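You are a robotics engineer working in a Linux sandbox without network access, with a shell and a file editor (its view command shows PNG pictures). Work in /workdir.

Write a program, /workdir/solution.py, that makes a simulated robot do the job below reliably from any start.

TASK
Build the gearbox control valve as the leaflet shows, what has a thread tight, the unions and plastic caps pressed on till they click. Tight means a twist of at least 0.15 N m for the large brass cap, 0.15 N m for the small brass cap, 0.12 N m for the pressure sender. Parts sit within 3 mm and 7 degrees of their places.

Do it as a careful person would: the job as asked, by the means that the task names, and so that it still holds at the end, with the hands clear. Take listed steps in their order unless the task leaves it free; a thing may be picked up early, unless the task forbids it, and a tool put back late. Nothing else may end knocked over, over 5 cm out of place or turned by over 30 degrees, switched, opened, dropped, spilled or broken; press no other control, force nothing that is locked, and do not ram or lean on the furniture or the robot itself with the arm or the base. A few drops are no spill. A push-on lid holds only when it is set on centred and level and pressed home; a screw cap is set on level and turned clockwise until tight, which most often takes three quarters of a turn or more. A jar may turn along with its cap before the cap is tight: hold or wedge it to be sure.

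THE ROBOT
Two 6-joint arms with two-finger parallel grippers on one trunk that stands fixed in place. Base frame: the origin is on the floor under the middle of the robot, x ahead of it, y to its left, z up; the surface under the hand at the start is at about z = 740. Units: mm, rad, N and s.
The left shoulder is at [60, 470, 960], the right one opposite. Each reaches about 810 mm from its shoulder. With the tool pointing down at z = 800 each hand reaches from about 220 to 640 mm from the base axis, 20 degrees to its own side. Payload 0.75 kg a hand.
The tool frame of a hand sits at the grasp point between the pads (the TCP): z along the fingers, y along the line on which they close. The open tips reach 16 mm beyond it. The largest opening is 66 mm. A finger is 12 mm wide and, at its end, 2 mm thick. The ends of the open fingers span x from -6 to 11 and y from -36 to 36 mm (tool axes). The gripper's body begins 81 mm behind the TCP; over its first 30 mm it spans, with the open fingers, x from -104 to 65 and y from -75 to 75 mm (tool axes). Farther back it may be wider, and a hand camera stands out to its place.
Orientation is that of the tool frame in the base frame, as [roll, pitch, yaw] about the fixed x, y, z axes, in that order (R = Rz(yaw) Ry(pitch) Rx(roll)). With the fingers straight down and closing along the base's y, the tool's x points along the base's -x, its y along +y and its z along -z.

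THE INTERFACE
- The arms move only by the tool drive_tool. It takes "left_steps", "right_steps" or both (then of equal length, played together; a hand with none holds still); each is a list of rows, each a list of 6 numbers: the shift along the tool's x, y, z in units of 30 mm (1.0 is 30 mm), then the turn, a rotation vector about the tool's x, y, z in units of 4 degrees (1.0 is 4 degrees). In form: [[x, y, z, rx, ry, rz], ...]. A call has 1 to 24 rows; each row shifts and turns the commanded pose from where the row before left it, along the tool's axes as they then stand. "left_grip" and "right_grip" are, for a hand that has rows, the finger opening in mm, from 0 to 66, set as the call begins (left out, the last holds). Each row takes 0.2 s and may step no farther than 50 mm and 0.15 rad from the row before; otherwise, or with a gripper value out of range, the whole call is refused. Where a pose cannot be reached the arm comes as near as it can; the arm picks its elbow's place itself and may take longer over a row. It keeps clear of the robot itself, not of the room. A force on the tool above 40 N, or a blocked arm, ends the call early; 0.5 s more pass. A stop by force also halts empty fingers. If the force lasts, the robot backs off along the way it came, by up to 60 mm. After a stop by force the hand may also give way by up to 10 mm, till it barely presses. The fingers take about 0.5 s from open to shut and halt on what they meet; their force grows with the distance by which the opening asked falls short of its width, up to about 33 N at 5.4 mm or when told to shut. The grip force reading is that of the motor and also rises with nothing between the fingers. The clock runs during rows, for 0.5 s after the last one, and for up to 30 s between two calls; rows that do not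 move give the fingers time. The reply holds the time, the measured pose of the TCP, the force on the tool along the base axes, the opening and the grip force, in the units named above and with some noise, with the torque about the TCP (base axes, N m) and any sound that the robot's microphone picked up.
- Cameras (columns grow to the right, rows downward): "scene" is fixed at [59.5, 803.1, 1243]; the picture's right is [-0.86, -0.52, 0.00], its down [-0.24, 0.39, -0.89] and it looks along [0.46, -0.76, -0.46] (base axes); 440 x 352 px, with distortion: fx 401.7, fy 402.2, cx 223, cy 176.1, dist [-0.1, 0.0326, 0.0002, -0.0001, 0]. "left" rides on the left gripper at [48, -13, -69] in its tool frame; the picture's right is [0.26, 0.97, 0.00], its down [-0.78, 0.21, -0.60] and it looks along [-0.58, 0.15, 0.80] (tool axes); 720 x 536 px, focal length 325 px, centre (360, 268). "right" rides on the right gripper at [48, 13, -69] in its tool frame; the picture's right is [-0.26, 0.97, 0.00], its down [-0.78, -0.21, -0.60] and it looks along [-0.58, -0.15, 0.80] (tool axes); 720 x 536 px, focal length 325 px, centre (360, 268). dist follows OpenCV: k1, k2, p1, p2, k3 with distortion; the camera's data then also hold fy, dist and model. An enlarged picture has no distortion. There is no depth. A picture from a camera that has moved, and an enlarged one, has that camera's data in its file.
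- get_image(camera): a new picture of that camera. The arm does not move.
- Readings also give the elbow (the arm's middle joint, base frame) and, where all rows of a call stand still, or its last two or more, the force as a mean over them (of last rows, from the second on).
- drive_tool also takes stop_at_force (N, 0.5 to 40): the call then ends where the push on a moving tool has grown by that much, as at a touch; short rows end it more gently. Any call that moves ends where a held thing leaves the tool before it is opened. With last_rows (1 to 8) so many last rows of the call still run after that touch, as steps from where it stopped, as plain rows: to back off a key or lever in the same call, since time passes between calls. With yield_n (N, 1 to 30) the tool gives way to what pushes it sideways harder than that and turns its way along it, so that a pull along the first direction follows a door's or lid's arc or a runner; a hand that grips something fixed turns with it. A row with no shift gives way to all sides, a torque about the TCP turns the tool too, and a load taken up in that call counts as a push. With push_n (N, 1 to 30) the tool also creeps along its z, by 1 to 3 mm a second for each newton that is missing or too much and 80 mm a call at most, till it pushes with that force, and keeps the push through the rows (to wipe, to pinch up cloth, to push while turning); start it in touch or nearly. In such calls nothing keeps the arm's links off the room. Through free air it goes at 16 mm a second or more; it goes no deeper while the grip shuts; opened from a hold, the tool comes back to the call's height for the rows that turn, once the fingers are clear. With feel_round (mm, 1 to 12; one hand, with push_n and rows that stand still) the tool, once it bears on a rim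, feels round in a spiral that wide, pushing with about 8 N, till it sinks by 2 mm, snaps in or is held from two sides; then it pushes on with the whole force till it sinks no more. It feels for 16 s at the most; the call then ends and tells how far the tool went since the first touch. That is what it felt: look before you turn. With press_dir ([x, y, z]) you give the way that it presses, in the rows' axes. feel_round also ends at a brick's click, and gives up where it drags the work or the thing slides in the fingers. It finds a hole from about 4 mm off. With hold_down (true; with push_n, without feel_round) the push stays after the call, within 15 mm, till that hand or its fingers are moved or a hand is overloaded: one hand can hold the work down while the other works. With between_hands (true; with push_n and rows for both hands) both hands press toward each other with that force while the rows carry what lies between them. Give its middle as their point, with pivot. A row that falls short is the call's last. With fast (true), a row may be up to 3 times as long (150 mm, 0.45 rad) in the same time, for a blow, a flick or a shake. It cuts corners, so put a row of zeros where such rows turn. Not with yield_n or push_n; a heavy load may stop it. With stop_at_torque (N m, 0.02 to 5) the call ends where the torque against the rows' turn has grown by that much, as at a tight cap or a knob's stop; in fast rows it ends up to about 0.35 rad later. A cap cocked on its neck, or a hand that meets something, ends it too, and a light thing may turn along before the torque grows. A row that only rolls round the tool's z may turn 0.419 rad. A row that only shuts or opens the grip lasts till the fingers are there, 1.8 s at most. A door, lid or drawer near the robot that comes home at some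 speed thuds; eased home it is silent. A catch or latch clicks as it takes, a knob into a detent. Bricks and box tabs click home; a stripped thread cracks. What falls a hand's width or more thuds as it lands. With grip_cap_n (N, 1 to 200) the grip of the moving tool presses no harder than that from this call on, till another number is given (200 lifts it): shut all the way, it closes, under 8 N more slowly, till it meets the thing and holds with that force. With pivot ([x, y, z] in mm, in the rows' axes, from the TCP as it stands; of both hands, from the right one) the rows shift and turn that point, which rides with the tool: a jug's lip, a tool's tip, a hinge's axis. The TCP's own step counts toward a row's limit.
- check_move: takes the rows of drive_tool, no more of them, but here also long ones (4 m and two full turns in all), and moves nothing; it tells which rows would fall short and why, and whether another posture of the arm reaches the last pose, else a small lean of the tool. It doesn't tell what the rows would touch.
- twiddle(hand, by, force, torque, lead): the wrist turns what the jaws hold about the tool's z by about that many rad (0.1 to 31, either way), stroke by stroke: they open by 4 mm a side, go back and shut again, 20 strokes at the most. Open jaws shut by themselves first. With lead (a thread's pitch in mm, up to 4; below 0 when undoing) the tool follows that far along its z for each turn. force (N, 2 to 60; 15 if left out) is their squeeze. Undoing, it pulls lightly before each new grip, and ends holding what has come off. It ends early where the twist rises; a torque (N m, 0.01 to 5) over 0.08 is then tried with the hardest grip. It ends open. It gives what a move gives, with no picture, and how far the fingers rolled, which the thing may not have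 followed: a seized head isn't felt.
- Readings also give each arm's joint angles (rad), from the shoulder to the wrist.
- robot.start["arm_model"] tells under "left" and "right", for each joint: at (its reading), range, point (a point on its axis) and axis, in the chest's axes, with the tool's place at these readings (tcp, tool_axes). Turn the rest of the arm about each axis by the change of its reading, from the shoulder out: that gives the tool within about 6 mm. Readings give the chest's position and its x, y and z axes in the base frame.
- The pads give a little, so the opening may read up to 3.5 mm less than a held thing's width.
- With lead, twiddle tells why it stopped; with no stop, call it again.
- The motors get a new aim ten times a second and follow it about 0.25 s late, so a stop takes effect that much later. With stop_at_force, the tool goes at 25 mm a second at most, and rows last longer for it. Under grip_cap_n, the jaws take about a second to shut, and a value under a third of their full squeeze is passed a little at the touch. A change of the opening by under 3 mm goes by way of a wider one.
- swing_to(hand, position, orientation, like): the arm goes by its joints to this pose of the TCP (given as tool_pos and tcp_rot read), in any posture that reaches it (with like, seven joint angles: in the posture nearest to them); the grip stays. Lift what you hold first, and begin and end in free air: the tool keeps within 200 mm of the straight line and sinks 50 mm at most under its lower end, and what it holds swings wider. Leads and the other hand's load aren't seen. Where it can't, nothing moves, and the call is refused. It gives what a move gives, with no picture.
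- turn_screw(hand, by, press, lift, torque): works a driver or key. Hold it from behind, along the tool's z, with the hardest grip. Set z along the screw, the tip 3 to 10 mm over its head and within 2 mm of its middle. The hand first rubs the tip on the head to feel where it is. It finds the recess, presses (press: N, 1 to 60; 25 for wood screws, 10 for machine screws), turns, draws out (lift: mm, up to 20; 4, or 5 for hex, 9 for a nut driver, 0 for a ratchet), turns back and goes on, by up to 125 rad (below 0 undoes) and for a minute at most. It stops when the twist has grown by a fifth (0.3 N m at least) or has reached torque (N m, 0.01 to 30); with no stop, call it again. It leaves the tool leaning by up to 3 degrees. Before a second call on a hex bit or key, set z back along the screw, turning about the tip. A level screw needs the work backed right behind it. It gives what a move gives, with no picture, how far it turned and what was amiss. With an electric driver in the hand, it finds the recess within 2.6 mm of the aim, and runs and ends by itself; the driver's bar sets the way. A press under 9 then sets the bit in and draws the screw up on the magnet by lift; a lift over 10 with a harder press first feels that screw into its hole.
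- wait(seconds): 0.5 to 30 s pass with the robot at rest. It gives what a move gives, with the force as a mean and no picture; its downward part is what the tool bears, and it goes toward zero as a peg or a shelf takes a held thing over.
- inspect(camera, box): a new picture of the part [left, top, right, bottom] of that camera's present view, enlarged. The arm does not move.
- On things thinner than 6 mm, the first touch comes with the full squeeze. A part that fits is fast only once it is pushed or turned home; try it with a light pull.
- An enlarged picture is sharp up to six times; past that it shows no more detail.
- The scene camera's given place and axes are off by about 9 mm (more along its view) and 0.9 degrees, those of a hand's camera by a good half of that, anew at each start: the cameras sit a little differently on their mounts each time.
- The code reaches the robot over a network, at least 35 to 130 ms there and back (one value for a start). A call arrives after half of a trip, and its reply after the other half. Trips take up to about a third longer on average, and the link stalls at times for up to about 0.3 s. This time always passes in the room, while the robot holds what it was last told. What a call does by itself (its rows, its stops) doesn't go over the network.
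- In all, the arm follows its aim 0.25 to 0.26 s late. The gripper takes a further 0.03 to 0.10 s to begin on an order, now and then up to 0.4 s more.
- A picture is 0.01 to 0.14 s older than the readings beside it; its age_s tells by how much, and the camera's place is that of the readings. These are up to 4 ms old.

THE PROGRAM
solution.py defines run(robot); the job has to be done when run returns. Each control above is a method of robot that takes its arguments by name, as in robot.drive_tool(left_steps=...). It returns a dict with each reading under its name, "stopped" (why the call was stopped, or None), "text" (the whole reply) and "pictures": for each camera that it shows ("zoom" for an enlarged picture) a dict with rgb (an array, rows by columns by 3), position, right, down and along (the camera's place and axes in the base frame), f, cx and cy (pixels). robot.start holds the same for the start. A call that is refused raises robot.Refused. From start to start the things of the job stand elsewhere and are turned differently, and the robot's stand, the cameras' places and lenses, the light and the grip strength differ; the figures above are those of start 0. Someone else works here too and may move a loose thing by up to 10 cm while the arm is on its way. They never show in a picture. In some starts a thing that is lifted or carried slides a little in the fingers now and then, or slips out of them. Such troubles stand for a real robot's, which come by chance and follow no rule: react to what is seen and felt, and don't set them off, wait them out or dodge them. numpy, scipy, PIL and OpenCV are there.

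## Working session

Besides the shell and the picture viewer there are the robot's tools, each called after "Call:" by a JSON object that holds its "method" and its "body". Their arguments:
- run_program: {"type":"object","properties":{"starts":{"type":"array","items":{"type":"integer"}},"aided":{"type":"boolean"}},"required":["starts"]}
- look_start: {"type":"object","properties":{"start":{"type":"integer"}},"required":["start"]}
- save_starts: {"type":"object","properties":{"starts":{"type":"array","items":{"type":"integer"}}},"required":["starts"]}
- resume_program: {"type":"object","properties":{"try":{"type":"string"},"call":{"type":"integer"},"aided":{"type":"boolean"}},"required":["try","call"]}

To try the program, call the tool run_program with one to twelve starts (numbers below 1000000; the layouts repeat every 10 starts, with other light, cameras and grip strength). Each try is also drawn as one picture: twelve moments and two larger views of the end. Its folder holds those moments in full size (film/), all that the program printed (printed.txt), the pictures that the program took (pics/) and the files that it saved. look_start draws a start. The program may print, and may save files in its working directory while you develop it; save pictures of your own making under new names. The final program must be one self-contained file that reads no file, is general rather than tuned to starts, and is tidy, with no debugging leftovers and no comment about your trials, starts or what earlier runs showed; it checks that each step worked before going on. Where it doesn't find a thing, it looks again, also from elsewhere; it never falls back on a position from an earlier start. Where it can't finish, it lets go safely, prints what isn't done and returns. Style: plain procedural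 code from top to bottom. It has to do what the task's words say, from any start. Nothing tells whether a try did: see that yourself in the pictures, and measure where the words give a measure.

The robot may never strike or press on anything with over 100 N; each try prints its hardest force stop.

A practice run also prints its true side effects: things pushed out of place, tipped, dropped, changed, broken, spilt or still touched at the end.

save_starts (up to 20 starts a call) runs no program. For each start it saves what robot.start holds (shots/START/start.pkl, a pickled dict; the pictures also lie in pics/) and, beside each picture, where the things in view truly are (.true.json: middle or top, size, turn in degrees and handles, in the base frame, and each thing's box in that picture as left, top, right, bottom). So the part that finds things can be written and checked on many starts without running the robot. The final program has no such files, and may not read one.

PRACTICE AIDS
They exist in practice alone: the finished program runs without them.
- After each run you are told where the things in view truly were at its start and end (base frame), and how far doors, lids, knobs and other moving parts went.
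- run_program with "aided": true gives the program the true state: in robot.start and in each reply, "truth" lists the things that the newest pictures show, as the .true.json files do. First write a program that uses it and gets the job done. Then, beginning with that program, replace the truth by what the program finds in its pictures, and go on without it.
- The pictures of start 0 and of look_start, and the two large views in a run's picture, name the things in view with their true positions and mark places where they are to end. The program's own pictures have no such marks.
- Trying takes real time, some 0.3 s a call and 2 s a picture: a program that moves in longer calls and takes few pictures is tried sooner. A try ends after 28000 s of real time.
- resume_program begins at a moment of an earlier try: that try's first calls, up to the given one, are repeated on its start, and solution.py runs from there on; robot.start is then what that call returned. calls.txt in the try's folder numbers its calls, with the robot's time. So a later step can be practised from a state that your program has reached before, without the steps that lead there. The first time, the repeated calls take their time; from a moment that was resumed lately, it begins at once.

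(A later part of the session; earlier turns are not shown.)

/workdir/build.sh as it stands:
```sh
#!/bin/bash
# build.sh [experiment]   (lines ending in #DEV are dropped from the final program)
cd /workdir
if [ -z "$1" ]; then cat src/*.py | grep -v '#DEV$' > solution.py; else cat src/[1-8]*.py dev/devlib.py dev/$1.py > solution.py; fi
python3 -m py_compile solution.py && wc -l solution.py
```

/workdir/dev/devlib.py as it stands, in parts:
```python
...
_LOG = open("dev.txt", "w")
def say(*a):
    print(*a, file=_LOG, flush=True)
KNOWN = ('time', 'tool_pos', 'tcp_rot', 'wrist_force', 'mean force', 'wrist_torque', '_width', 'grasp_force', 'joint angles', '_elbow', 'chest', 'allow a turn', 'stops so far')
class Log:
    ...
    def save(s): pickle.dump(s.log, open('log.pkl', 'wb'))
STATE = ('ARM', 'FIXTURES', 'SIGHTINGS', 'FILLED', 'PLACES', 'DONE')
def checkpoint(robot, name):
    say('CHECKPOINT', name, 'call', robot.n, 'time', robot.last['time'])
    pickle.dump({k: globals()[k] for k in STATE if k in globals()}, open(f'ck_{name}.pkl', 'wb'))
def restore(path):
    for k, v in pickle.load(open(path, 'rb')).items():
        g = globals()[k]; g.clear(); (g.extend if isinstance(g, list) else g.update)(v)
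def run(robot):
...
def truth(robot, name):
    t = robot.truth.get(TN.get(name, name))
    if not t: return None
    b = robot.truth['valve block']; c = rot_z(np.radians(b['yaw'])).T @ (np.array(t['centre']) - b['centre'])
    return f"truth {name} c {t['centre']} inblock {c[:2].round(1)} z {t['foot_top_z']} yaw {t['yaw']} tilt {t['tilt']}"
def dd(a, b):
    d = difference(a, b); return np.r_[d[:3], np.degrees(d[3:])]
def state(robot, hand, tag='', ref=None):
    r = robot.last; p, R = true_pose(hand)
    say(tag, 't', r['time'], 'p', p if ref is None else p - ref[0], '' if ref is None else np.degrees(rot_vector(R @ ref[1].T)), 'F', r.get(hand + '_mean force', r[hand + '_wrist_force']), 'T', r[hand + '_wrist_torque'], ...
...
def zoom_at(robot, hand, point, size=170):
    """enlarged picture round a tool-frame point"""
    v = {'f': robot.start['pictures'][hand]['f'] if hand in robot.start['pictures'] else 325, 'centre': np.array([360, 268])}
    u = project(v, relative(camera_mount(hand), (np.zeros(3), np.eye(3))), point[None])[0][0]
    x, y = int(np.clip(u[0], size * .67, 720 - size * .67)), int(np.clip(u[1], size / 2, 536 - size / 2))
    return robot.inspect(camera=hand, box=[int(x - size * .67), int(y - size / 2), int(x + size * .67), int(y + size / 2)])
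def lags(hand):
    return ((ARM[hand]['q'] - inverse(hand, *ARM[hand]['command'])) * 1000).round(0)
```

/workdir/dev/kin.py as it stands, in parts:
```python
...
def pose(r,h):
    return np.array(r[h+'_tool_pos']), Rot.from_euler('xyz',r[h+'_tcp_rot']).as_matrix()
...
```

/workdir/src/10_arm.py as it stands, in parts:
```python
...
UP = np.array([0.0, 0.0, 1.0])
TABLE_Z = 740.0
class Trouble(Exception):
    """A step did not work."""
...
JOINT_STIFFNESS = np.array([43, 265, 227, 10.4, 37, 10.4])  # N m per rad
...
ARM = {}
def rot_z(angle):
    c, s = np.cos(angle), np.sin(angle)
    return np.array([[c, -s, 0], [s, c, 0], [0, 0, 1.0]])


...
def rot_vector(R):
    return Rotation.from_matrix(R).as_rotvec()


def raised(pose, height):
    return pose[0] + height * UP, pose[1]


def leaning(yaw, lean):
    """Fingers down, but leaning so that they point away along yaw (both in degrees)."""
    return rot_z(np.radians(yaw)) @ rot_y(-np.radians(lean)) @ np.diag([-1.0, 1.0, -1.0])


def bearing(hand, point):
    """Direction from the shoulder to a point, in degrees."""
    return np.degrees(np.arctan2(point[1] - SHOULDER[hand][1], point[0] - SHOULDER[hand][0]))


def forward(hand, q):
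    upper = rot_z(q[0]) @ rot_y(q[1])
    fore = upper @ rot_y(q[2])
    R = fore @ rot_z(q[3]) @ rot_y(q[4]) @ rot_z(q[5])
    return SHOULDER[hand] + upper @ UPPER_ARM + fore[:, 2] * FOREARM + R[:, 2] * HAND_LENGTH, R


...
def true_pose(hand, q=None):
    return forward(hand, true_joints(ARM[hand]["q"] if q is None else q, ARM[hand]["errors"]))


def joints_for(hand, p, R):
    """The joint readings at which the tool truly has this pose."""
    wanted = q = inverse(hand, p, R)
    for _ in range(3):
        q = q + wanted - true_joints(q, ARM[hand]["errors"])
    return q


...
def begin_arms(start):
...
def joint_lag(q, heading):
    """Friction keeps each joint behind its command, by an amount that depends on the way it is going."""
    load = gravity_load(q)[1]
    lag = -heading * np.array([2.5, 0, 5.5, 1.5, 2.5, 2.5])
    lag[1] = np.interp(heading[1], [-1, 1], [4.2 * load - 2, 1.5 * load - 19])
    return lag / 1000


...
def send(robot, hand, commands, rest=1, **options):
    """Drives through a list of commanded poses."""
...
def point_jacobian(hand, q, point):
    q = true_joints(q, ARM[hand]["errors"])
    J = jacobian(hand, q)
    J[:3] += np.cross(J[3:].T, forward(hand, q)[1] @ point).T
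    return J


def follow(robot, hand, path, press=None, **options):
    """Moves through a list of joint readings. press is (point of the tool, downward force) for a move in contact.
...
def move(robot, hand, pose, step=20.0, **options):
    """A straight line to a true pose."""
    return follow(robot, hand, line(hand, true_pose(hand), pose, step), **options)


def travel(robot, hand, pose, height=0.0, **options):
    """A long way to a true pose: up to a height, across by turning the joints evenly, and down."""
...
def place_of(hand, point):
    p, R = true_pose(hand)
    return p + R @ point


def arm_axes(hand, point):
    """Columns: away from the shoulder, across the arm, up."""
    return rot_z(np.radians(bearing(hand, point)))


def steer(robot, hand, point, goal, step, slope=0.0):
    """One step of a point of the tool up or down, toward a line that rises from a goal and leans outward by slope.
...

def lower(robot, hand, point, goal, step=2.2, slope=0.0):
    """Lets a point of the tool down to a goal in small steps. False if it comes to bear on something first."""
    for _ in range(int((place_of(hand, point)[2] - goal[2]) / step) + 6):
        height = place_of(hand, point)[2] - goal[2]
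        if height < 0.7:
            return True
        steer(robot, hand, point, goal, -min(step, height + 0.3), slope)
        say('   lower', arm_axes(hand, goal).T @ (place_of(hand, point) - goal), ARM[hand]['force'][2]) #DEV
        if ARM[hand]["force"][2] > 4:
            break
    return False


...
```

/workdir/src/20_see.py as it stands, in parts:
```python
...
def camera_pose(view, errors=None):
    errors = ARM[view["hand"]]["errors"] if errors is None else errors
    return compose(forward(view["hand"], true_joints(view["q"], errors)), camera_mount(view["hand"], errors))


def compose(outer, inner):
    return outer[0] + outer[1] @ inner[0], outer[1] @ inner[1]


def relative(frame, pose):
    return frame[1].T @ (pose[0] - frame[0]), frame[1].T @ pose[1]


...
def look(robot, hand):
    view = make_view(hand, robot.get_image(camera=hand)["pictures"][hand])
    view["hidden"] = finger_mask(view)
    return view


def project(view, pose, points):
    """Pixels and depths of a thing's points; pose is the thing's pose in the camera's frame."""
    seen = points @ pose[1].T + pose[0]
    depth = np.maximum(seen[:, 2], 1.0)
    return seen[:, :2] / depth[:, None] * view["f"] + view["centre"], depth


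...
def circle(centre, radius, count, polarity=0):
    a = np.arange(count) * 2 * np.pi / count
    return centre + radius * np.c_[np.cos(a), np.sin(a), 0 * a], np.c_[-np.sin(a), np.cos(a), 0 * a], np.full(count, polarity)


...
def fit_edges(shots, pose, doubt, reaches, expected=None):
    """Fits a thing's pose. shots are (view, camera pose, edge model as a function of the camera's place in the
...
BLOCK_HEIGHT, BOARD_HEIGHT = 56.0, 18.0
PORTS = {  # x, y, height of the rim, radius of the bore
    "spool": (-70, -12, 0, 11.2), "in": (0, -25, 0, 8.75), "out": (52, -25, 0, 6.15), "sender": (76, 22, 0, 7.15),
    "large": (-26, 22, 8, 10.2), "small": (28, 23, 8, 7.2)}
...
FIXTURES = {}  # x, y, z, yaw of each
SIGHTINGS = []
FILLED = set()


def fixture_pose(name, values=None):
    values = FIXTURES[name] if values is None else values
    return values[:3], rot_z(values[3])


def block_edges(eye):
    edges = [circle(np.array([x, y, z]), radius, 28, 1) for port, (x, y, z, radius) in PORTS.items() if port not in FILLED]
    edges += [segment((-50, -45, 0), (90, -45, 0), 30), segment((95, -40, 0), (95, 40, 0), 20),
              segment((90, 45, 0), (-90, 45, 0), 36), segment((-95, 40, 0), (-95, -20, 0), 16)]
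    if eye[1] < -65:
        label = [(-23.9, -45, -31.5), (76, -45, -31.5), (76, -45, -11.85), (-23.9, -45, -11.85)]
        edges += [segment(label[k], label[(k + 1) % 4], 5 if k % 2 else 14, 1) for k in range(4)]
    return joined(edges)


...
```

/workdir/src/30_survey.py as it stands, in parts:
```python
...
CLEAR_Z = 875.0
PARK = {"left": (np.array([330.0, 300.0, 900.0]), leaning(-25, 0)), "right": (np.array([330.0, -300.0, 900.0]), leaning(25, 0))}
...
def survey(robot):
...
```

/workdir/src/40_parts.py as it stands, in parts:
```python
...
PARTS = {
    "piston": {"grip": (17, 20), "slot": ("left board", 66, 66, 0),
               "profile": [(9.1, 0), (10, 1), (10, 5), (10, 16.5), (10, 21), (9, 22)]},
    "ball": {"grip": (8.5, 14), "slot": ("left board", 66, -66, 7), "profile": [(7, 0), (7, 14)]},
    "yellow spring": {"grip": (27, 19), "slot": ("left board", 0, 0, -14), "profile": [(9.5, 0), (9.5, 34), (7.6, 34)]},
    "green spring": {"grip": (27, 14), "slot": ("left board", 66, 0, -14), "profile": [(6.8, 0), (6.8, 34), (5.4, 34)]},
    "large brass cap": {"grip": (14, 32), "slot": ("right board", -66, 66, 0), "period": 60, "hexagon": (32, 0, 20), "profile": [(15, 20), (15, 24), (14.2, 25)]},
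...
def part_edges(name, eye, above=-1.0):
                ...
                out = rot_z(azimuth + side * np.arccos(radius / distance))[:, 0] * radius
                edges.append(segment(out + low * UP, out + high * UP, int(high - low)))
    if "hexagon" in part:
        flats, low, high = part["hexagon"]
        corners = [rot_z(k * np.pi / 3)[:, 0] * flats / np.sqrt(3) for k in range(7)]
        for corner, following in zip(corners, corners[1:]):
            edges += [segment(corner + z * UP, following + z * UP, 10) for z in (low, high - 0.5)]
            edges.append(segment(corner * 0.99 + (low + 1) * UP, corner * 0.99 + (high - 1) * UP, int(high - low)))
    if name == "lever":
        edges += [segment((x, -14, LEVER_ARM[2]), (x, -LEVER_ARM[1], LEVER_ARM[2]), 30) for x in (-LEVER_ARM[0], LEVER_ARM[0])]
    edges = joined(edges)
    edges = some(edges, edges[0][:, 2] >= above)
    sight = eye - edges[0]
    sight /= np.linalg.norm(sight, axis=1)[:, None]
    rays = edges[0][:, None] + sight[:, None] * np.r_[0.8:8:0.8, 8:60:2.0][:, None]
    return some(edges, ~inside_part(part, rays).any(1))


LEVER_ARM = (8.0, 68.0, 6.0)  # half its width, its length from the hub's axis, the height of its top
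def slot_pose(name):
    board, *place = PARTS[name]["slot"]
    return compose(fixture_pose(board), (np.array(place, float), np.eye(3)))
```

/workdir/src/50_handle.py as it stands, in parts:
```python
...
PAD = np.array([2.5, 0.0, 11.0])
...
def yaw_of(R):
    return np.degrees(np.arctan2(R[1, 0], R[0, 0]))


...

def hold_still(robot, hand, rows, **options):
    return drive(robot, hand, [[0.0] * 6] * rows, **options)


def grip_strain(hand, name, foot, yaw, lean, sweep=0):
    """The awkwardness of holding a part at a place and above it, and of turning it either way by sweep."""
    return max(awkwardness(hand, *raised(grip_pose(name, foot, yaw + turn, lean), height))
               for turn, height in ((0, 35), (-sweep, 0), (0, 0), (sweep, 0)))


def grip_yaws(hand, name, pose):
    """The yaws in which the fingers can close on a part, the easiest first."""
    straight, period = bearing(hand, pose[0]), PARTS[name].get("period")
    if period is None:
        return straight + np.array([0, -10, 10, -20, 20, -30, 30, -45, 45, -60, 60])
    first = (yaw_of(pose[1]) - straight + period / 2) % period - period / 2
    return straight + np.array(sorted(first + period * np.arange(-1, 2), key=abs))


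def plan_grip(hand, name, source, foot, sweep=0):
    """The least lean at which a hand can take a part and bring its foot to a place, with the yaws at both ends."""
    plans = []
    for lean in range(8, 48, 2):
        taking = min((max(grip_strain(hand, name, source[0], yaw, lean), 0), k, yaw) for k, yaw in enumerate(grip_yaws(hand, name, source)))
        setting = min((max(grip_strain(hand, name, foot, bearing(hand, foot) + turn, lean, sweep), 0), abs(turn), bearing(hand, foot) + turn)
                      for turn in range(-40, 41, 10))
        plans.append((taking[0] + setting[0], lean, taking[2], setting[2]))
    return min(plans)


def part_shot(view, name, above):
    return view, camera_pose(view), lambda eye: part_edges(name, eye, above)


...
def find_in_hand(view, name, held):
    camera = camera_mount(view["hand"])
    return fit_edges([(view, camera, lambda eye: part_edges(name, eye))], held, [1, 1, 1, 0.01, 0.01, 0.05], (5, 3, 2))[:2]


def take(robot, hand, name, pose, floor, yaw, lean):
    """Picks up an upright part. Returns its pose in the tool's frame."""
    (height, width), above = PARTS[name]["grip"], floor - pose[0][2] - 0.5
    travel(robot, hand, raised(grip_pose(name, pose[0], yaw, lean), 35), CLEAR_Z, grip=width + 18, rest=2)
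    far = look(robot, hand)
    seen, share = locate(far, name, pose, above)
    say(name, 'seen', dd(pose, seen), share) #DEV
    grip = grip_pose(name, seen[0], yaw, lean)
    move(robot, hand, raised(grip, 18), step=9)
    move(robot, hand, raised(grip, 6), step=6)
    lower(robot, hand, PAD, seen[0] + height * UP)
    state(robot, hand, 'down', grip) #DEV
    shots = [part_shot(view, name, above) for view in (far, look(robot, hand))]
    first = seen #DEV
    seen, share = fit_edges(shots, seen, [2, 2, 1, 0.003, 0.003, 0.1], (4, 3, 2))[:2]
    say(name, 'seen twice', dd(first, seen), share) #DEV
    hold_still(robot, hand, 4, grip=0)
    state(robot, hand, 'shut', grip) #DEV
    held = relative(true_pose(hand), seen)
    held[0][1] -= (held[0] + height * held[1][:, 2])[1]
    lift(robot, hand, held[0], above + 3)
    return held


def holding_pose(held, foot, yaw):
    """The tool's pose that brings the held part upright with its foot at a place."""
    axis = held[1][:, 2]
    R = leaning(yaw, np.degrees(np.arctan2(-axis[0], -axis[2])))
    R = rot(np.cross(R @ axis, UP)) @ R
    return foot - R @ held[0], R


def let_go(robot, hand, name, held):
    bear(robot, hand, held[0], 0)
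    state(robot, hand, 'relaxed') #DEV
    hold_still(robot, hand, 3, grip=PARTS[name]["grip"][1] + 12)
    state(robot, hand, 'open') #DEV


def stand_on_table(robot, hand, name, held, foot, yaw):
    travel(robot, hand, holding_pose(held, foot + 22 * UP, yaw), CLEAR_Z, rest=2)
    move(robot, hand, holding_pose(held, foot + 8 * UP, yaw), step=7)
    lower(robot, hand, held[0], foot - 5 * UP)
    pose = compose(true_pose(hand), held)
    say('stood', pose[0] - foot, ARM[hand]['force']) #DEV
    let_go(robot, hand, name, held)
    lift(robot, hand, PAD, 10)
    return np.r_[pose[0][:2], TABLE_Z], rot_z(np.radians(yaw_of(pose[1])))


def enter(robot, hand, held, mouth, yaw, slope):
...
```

```bash
cd /workdir && cp -r src src_old1 && python3 - <<'E'
s=open('src/10_arm.py').read()
i=s.index('def lower(robot')
s=s[:i]+'''def lower(robot, hand, point, goal, slope=0.0, beyond=0.0):
    """Lets a point of the tool down to a goal, or a little beyond it, in small steps. False if it comes to bear first."""
    behind = 0.0
    for _ in range(int((place_of(hand, point)[2] - goal[2]) / 2) + 8):
        height = place_of(hand, point)[2] - goal[2] + beyond
        if height < 0.5:
            return True
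        step = min(2.2, height + 0.6)
        steer(robot, hand, point, goal, -step, slope)
        behind = 0.7 * behind + step - (height - (place_of(hand, point)[2] - goal[2] + beyond))
        trace('lower', arm_axes(hand, goal).T @ (place_of(hand, point) - goal), ARM[hand]['force'][2], round(behind, 1), lags(hand)) #DEV
        if behind > 2.5 and ARM[hand]["force"][2] > 3.5:
            break
    return False


def lift(robot, hand, point, height):
    """Draws a point of the tool straight up in small steps. False if it is held back."""
    start = place_of(hand, point)
    bear(robot, hand, point, raised(true_pose(hand), 3), -0.1)
    for _ in range(int(height / 4) + 6):
        trace('lift', arm_axes(hand, start).T @ (place_of(hand, point) - start), ARM[hand]['force'][2]) #DEV
        if place_of(hand, point)[2] > start[2] + height:
            return True
        if ARM[hand]["force"][2] < -12:
            break
        steer(robot, hand, point, start, 4.0)
    return False


def bear(robot, hand, point, pose, force, **options):
    """In contact, heads for a pose close by and presses down with a point of the tool.
    The elbow keeps still, as the friction would upset the force; the wrist makes up for it."""
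    arm = ARM[hand]
    J, weight = point_jacobian(hand, arm["q"], point), np.array([1, 1, 1, 60, 60, 60])
    miss = np.r_[pose[0] + pose[1] @ point - place_of(hand, point), rot_vector(pose[1] @ true_pose(hand)[1].T)]
    change = np.linalg.lstsq(J * weight[:, None] * [1, 1, 0, 1, 1, 1], miss * weight, rcond=None)[0]
    arm["heading"] = np.array([0, np.sign(force), 0, 0, 0, 0.0])
    q = arm["q"] + change - joint_lag(arm["q"], arm["heading"]) - force * J[2] / 1000 / JOINT_STIFFNESS
    return send(robot, hand, [forward(hand, q)], **options)


def sink(robot, hand, point, pose, force):
    """Presses the tool down toward a pose with no more than about that force. Returns the height that is left."""
    push, resting, goal = 0.1, 0, pose[0] + pose[1] @ point
    height = place_of(hand, point)[2] - goal[2]
    for _ in range(30):
        if height < 0.7 or resting == 2:
            break
        bear(robot, hand, point, raised(pose, max(height - 2.5, 0)), push)
        fallen = height - (place_of(hand, point)[2] - goal[2])
        height -= fallen
        trace('sink', arm_axes(hand, goal).T @ (place_of(hand, point) - goal), 'push %.1f' % push, ARM[hand]['force'][2], lags(hand)) #DEV
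        resting = resting + 1 if fallen < 0.3 and push >= force else 0
        push = np.clip(push + (1 + force / 8 if fallen < 1 else min(3 - fallen, 0) / 2), 0.1, force)
    return height
'''
open('src/10_arm.py','w').write(s)

s=open('dev/devlib.py').read()
s=s.replace("KNOWN = (","""_TRACE = open("trace.txt", "w")
def trace(*a):
    print('   ', *a, file=_TRACE, flush=True)
def say(*a):
    print(*a, file=_LOG, flush=True); print(*a, file=_TRACE, flush=True)
KNOWN = (""",1).replace("def say(*a):\n    print(*a, file=_LOG, flush=True)\n_TRACE","_TRACE")
s=s.replace("STATE = ('ARM', 'FIXTURES', 'SIGHTINGS', 'FILLED', 'PLACES', 'DONE')","STATE = ('ARM', 'FIXTURES', 'SIGHTINGS', 'PLACES', 'MOUNTED')")
s=s.replace("g = globals()[k]; g.clear()","if k not in globals(): continue\n        g = globals()[k]; g.clear()")
open('dev/devlib.py','w').write(s)
E
sed -n 1,16p dev/devlib.py; ls runs/007_start0/pics | head -60 | grep png | tr '\n' ' '; cat dev/prof2.py
```

```text
# ---- development only
import copy, pickle, time as _time, os
np.set_printoptions(precision=2, suppress=True, linewidth=200)
_LOG = open("dev.txt", "w")
_TRACE = open("trace.txt", "w")
def trace(*a):
    print('   ', *a, file=_TRACE, flush=True)
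def say(*a):
    print(*a, file=_LOG, flush=True); print(*a, file=_TRACE, flush=True)
KNOWN = ('time', 'tool_pos', 'tcp_rot', 'wrist_force', 'mean force', 'wrist_torque', '_width', 'grasp_force', 'joint angles', '_elbow', 'chest', 'allow a turn', 'stops so far')
class Log:
    def __init__(s, robot):
        s.r = robot; s.log = [('start', {}, s.strip(robot.start))]; s.start = robot.start; s.Refused = robot.Refused; s.last = robot.start; s.truth = {}; s.n = 0
        s.tr(robot.start)
000_left.png 000_right.png 000_scene.png 003_left.png 006_left.png 008_left.png 010_left.png 013_left.png 018_right.png 020_right.png 022_right.png 025_right.png 027_right.png 033_left.png 034_zoom.png 040_left.png 041_zoom.png 047_left.png 048_zoom.png 054_left.png 055_zoom.png 060_left.png 061_zoom.png 067_left.png 068_zoom.png 074_left.png 075_zoom.png 081_right.png 082_zoom.png 088_right.png from off import *
Z,A,F=pickle.load(open('zoom.pkl','rb'));ARM.update(A);FIXTURES.update(F)
key=lambda n:[k for k in Z if n.split()[0] in k.split() and n.split()[-1] in k.split() and (n!='lever' or 'red' in k)][0]
ims=[]
for n in PARTS:
    v,cam,vz,camz,_=Z[key(n)];pose=slot_pose(n);ab=-PARTS[n]['slot'][3]-.5
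    m=lambda eye:part_edges(n,eye,ab)
    fit=fit_edges([(v,cam,m)],pose,[3,3,.5,.01,.01,.05],(10,6,3,2))
    print(n,difference(pose,fit[0])[:3],np.degrees(difference(pose,fit[0])[3:]),round(fit[1],2),fit[2])
    ims.append(overlay(vz,relative(camz,fit[0]),m(relative(fit[0],camz)[0]),1,crop=440,gamma=.6)[::-1,::-1])
grid(ims,4)
```

```bash
cd /workdir/dev && python3 prof2.py
```

```text
piston [0.74 1.66 0.07] [-0.21  0.06 -0.01] 0.88 180
ball [0.94 1.5  0.01] [-0.01  0.   -0.  ] 0.88 42
yellow spring [ 0.26  2.58 -0.52] [ 0.21  0.17 -0.01] 0.74 93
green spring [ 0.44  1.25 -0.34] [-0.17  0.19 -0.01] 0.46 49
large brass cap [-0.4   1.09 -0.06] [-0.28 -0.62 -0.33] 0.67 205
small brass cap [0.18 0.88 0.16] [-0.34 -0.61 -2.19] 0.74 205
pressure sender [-0.41  1.   -0.31] [-0.3   0.15  0.87] 0.67 167
strainer [ 0.25  2.88 -0.8 ] [ 0.1   0.09 -0.  ] 0.91 213
inlet union [-1.16  1.2  -0.26] [-0.25 -0.01  0.01] 0.88 175
outlet union [-0.69  1.01 -0.12] [-0.17 -0.18  0.  ] 0.88 152
yellow dust cap [-0.72  0.68  0.32] [-0.04 -0.21 -0.01] 0.85 111
blue dust cap [-0.33  1.04  0.12] [-0.16 -0.11 -0.01] 0.87 102
spool [-0.94  1.53 -0.61] [ 0.05  0.35 -0.01] 0.76 172
lever [-0.4   1.17 -0.98] [ 0.3 -0.1  0.6] 0.9 197
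black cap [ 0.44  1.72 -0.1 ] [0.02 0.03 0.  ] 0.82 113
```

View /workdir/m.png

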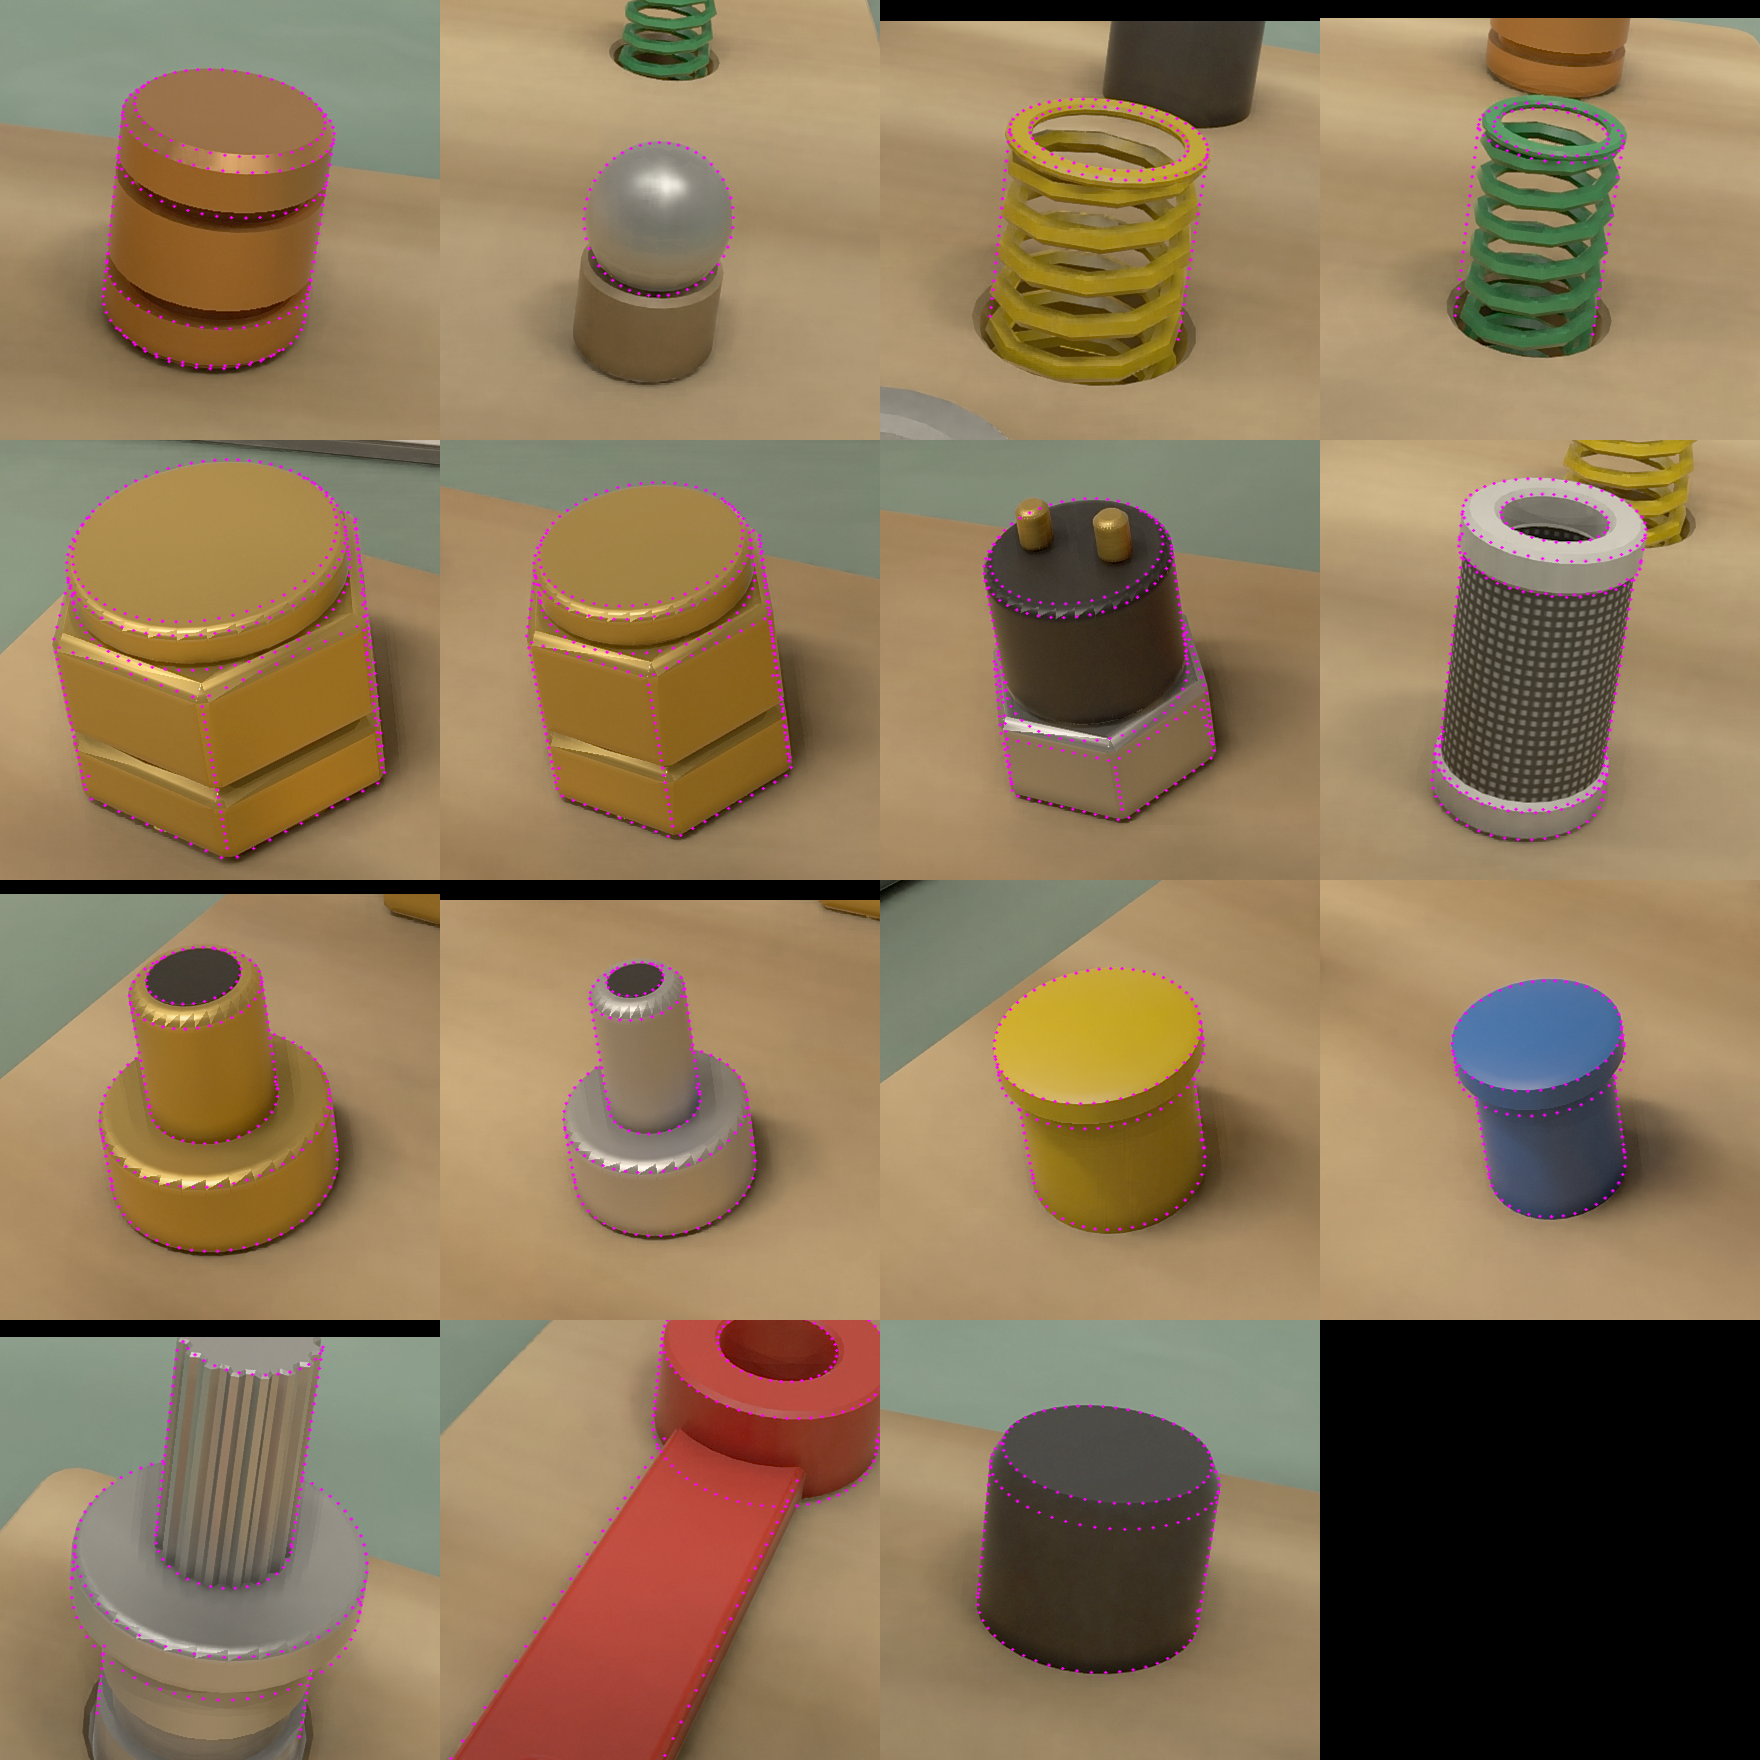

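```bash
cd /workdir && python3 - <<'E'
s=open('src/20_see.py').read()
s=s.replace("FILLED = set()\n","")
s=s.replace("for port, (x, y, z, radius) in PORTS.items() if port not in FILLED]","for x, y, z, radius in PORTS.values()]")
open('src/20_see.py','w').write(s)
s=open('src/40_parts.py').read()
s=s.replace('"profile": [(9.1, 0), (10, 1), (10, 5), (10, 16.5), (10, 21), (9, 22)]}','"profile": [(10, 0.6), (10, 5), (10, 6.8), (10, 15.4), (10, 17), (10, 21), (9, 22)]}')
s=s.replace('[(6.8, 0), (6.8, 34), (5.4, 34)]','[(7, 0), (7, 34), (5.2, 34)]')
s+='''

def covered(view, things):
    """A copy of a view in which what lies behind these parts, given as (name, pose), is left out."""
    mask = np.zeros(view["hidden"].shape, np.uint8)
    for name, pose in things:
        part = PARTS[name]
        rings = sorted(part["profile"] + [(part["hexagon"][0] * 0.58, z) for z in part["hexagon"][1:]] if "hexagon" in part else part["profile"],
                       key=lambda ring: ring[1])
        solids = [np.vstack([circle(z * UP, radius + 1, 16)[0] for radius, z in pair]) for pair in zip(rings, rings[1:])]
        if name == "lever":
            solids.append(np.array([(x, y, z) for x in (-9, 9) for y in (0, -LEVER_ARM[1]) for z in (0, LEVER_ARM[2])]))
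        for points in solids:
            pixels, depth = project(view, relative(camera_pose(view), pose), points)
            if depth.min() > 5:
                cv2.fillConvexPoly(mask, cv2.convexHull(pixels.astype(np.int32)), 1)
    return {key: view[key] for key in view if key != "slopes"} | {"hidden": view["hidden"] | (mask > 0)}
'''
open('src/40_parts.py','w').write(s)

s=open('src/50_handle.py').read()
i=s.index('def let_go(')
s=s[:i]+'''def let_go(robot, hand, name, held):
    bear(robot, hand, held[0], true_pose(hand), 0)
    hold_still(robot, hand, 3, grip=PARTS[name]["grip"][1] + 12)


def stand_on_table(robot, hand, name, held, foot, yaw):
    travel(robot, hand, holding_pose(held, foot + 22 * UP, yaw), carrying_height(name), rest=2)
    held, share = find_in_hand(look(robot, hand), name, held)
    zoom_at(robot, hand, held[0] + held[1][:, 2] * 14) #DEV
    say('  in hand', share, truth(robot, name)) #DEV
    move(robot, hand, holding_pose(held, foot + 8 * UP, yaw), step=7)
    lower(robot, hand, held[0], foot - 8 * UP)
    pose = compose(true_pose(hand), held)
    say('  stood', pose[0] - foot, ARM[hand]['force']) #DEV
    let_go(robot, hand, name, held)
    lift(robot, hand, PAD, 10)
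    return np.r_[pose[0][:2], TABLE_Z], rot_z(np.radians(yaw_of(pose[1])))
'''
s=s.replace('''def hold_still(''','''def carrying_height(name):
    return max(CLEAR_Z, 850 + PARTS[name]["grip"][0])


def hold_still(''')
s=s.replace('''    if period is None:
        return''','''    if name == "lever":
        return yaw_of(pose[1]) + 90 + np.array([0, -10, 10, -20, 20])
    if period is None:
        return''')
i=s.index('def plan_grip(');j=s.index('def part_shot(')
s=s[:i]+'''def plan_grip(hand, name, source, target, sweep=0):
    """How a hand can take a part and bring it to a target pose: the strain, the least lean, the yaws at both ends."""
    plans = []
    for lean in range(8, 48, 2):
        def strain(foot, yaw, sweep=0):
            return max(grip_strain(hand, name, foot, yaw, lean, sweep), 0)

        yaws = grip_yaws(hand, name, source)
        if name == "lever":
            turn = yaw_of(source[1].T @ target[1])
            plans += [(strain(source[0], yaw) + strain(target[0], yaw + turn), lean, yaw, yaw + turn) for yaw in yaws]
        else:
            taking = min(yaws, key=lambda yaw: strain(source[0], yaw))
            setting = min(bearing(hand, target[0]) + np.array([0, -10, 10, -20, 20, -30, 30]), key=lambda yaw: strain(target[0], yaw, sweep))
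            plans.append((strain(source[0], taking) + strain(target[0], setting, sweep), lean, taking, setting))
    return min(plans, key=lambda plan: plan[:2])


'''+s[j:]
s=s.replace("    say(name, 'seen', dd(pose, seen), share) #DEV","    say('  seen', dd(pose, seen), round(share, 2), truth(robot, name)) #DEV")
s=s.replace("    state(robot, hand, 'down', grip) #DEV\n","")
s=s.replace("    say(name, 'seen twice', dd(first, seen), share) #DEV","    say('  seen twice', dd(first, seen), round(share, 2)) #DEV")
s=s.replace("state(robot, hand, 'shut', grip)","state(robot, hand, '  shut', grip)")
s=s.replace("    lift(robot, hand, held[0], above + 3)","    lift(robot, hand, held[0], above + 4)")
open('src/50_handle.py','w').write(s)
E
cat > src/60_mount.py <<'E'


# ---------------------------------------------------------------- mounting
# Heights are those of a part's foot above the block's top: where it meets its port, and where it ends.

MOUNTS = {  # port, meets, ends, how
    "piston": ("large", 8, -37, "drop"), "ball": ("small", 6, -29, "drop"),
    "yellow spring": ("large", 8, -15, "drop"), "green spring": ("small", 8, -15, "drop"),
    "large brass cap": ("large", 8, 0, "screw"), "small brass cap": ("small", 8, 0, "screw"),
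    "pressure sender": ("sender", 0, -8, "screw"), "strainer": ("in", 0, -40, "drop"),
    "inlet union": ("in", 0, -10, "click"), "outlet union": ("out", 0, -10, "click"),
    "yellow dust cap": ("in", 24, 10, "click"), "blue dust cap": ("out", 24, 10, "click"),
    "spool": ("spool", 0, -31, "set"), "lever": ("spool", 30, 5, "set"), "black cap": ("spool", 30, 17, "click")}
MOUNTED = []
SWEEP = 30


def mount_pose(name, height=None, block=None):
    port, _, end, _ = MOUNTS[name]
    place = np.array([*PORTS[port][:2], end if height is None else height], float)
    return compose(fixture_pose("block") if block is None else block, (place, np.eye(3)))


def standing_out():
    """The mounted parts that can be seen."""
    last = {MOUNTS[name][0]: name for name in MOUNTED}
    return [name for name in MOUNTED if MOUNTS[name][2] + PARTS[name]["profile"][-1][1] > 10
            and (MOUNTS[name][3] != "drop" or last[MOUNTS[name][0]] == name)]


def find_block(view, in_hand):
    """The block's pose as this picture shows it, or None."""
    for doubt, reaches in ((1, (5, 3, 2)), (4, (14, 9, 5, 3, 2))):
        free = covered(view, in_hand + [(name, mount_pose(name)) for name in standing_out()])
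        shots = [(free, camera_pose(view), block_edges)]
        pose, share, count, _ = fit_edges(shots, fixture_pose("block"), [doubt, doubt, 1, 0.005, 0.005, 0.01 * doubt], reaches)
        say('  block seen', dd(fixture_pose('block'), pose), round(share, 2), count) #DEV
        if share > 0.5 and count > 30:
            FIXTURES["block"] = np.r_[pose[0][:2], FIXTURES["block"][2], np.radians(yaw_of(pose[1]))]
            return pose
    return None


def hand_over(robot, name, source, target, sweep):
    """The right hand stands a part on the table where the left one can take it."""
    plans = []
    for y in range(-40, -221, -30):
        spot = np.array([330.0, y, TABLE_Z]), rot_z(np.radians(bearing("left", (330, y))))
        right, left = plan_grip("right", name, source, spot), plan_grip("left", name, spot, target, sweep)
        plans.append((right[0] + left[0], left[1] + right[1] / 10, right, spot[0]))
    _, _, (_, lean, taking, setting), foot = min(plans, key=lambda plan: plan[:2])
    say('  right plan', foot, lean, round(taking), round(setting)) #DEV
    held = take(robot, "right", name, source, TABLE_Z + BOARD_HEIGHT, taking, lean)
    pose = stand_on_table(robot, "right", name, held, foot, setting)
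    travel(robot, "right", PARK["right"], CLEAR_Z)
    return pose


def fetch(robot, name):
    """Gets a part into the left hand. Returns its pose there and the yaw in which to mount it."""
    source, floor, target = slot_pose(name), TABLE_Z + BOARD_HEIGHT, mount_pose(name, max(MOUNTS[name][2], -10))
    sweep = SWEEP if MOUNTS[name][3] == "screw" else 0
    if PARTS[name]["slot"][0] == "right board":
        travel(robot, "left", PARK["left"], CLEAR_Z)
        source, floor = hand_over(robot, name, source, target, sweep), TABLE_Z
    strain, lean, taking, setting = plan_grip("left", name, source, target, sweep)
    say('  left plan', round(strain, 2), lean, round(taking), round(setting)) #DEV
    return take(robot, "left", name, source, floor, taking, lean), setting + sweep


def enter(robot, name, held, yaw):
    """Brings the held part into its port or over its stem, trying round it till it goes.
    Returns the part's pose in the hand, the place of the port and the tool's yaw."""
    _, meets, _, how = MOUNTS[name]
    over_spring = name.endswith("brass cap")
    first, slope = meets + 12 * over_spring, 0.7
    axes = arm_axes("left", mount_pose(name)[0])
    for attempt, offset in enumerate(((0.4, 0), (0.4, 0), (1.8, 0), (0.6, 1.2), (0.6, -1.2), (-1, 0), (3, 0), (1.5, 2.2), (1.5, -2.2))):
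        above = holding_pose(held, mount_pose(name, first)[0] + axes @ [slope * 19, 0, 19], yaw)
        travel(robot, "left", above, 0 if attempt else carrying_height(name), rest=2)
        view = look(robot, "left")
        before = held #DEV
        held, share = find_in_hand(view, name, held)
        say('  in hand', dd(before, held), round(share, 2), truth(robot, name)) #DEV
        if not attempt: zoom_at(robot, 'left', held[0] + held[1][:, 2] * 12) #DEV
        block = find_block(view, [(name, compose(true_pose("left"), held))])
        if block is None:
            raise Trouble("the block is not where it was")
        mouth = mount_pose(name, meets, block)[0]
        if name == "lever":
            yaw += yaw_of(held[1].T @ holding_pose(held, mouth, yaw)[1].T @ block[1])
        aim = mouth + axes @ [*offset, first - meets]
        move(robot, "left", holding_pose(held, aim + axes @ [slope * 8, 0, 8], yaw), step=6)
        lower(robot, "left", held[0], aim, slope, beyond=0.5)
        at = axes.T @ (place_of("left", held[0]) - mouth) #DEV
        left = sink(robot, "left", held[0], holding_pose(held, mouth + axes @ [offset[0] - 0.4, offset[1], -4], yaw), 3)
        say('  enter from', at, 'to', axes.T @ (place_of("left", held[0]) - mouth)) #DEV
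        if left < (3.2 if how == "screw" else 2):
            return held, mouth, yaw
        if not lift(robot, "left", held[0], first - meets + 3):
            return held, mouth, yaw
    raise Trouble(f"the {name} does not go in")
E
cat > dev/e12.py <<'E'
def st(robot, tag, held, mouth):
    h = 'left'; r = robot.last; P = compose(true_pose(h), held)
    return tag, arm_axes(h, mouth).T @ (P[0] - mouth), 'tilt', np.degrees(P[1][:2, 2]).round(1), 'yaw %.1f' % yaw_of(P[1]), 'Fz', r[h + '_wrist_force'][2], 'Tz', r[h + '_wrist_torque'][2], r[h + '_width'], lags(h)
def turned(pose, centre, angle):
    R = rot_z(np.radians(angle)); return centre + R @ (pose[0] - centre), R @ pose[1]
def screw(robot, name, held, mouth, yaw, limit):
    h = 'left'; grip = held; centre = mouth.copy(); centre[2] = place_of(h, held[0])[2]; total = 0
    for stroke in range(36):
        start = true_pose(h); grip = relative(start, (centre, np.eye(3))); a = 0; step = 6; T = 0
        while a < 59:
            a += step; total += step
            follow(robot, h, [joints_for(h, *turned(start, centre, -a))], press=(grip[0], 4), rest=0)
            T = ARM[h]['torque'][2]
            (say if step < 6 or T > .16 else trace)(*st(robot, '   turn %d' % total, grip, mouth))
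            if T > .2: step = 1.5
            if T > limit or 'crack' in robot.last['text']: break
        if T > limit or 'crack' in robot.last['text']: break
        centre[2] -= 0.25
        if stroke < 2:
            bear(robot, h, grip[0], true_pose(h), -2); say(*st(robot, '   pull', grip, mouth))
            bear(robot, h, grip[0], turned(start, centre, -a), 2); say(*st(robot, '   back', grip, mouth))
        if stroke % 3 == 0 or stroke < 3: look(robot, h); say('   stroke', stroke, place_of(h, grip[0])[2].round(1), centre[2].round(1), truth(robot, name))
        let_go(robot, h, name, grip)
        follow(robot, h, [joints_for(h, *holding_pose(held, centre, yaw + a)) for a in range(-54, 1, 6)], rest=0)
        hold_still(robot, h, 4, grip=0); trace(*st(robot, 'regrip', held, mouth))
    return grip
def mount(robot, name, limit):
    h = 'left'; port, meets, end, how = MOUNTS[name]
    say('==', name, robot.n, robot.last['time'])
    held, yaw = fetch(robot, name)
    held, mouth, yaw = enter(robot, name, held, yaw)
    if how == 'drop':
        z = max(end, PORTS[port][2] + 9 - PARTS[name]['grip'][0])
        say('  left', sink(robot, h, held[0], holding_pose(held, mouth + (z - meets) * UP, yaw), 3))
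    elif how == 'screw':
        v = look(robot, h); say('  seated', truth(robot, name))
        held = screw(robot, name, held, mouth, yaw, limit)
    else:
        for f in (4, 10, 16, 22) if how == 'click' else (4,):
            left = sink(robot, h, held[0], holding_pose(held, mouth + (end - meets - 6) * UP, yaw), f)
            v = look(robot, h)
            say(*st(robot, '  pressed %d' % f, held, mouth), dd(held, find_in_hand(v, name, held)[0])[:3], truth(robot, name))
            if any('click' in r['text'] for _, _, r in robot.log[robot.mark:]): break
    let_go(robot, h, name, held)
    lift(robot, h, PAD, 14)
    look(robot, h); say('  done', truth(robot, name))
    MOUNTED.append(name)
def main(robot):
    begin_arms(robot.start); survey(robot); checkpoint(robot, 'survey')
    names = list(MOUNTS); A = FIXTURES['block'][3] < np.radians(-97)
    for name in names[:6] if A else names[7:] + names[6:7]:
        robot.mark = len(robot.log)
        try: mount(robot, name, 0.9 if name.startswith('large') else 0.6)
        except Trouble as e:
            say('TROUBLE', e); travel(robot, 'left', (np.array([330, 200, 790.]), leaning(-30, 10)), CLEAR_Z); hold_still(robot, 'left', 3, grip=60)
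        checkpoint(robot, name.replace(' ', '_'))
    travel(robot, 'left', PARK['left'], CLEAR_Z)
E
./build.sh e12
```

```text
1219 solution.py
```

```bash
cd /workdir && sed -i 's/else names\[7:\] + names\[6:7\]:/else names[6:]:/' dev/e12.py && ./build.sh e12
```

```text
1219 solution.py
```

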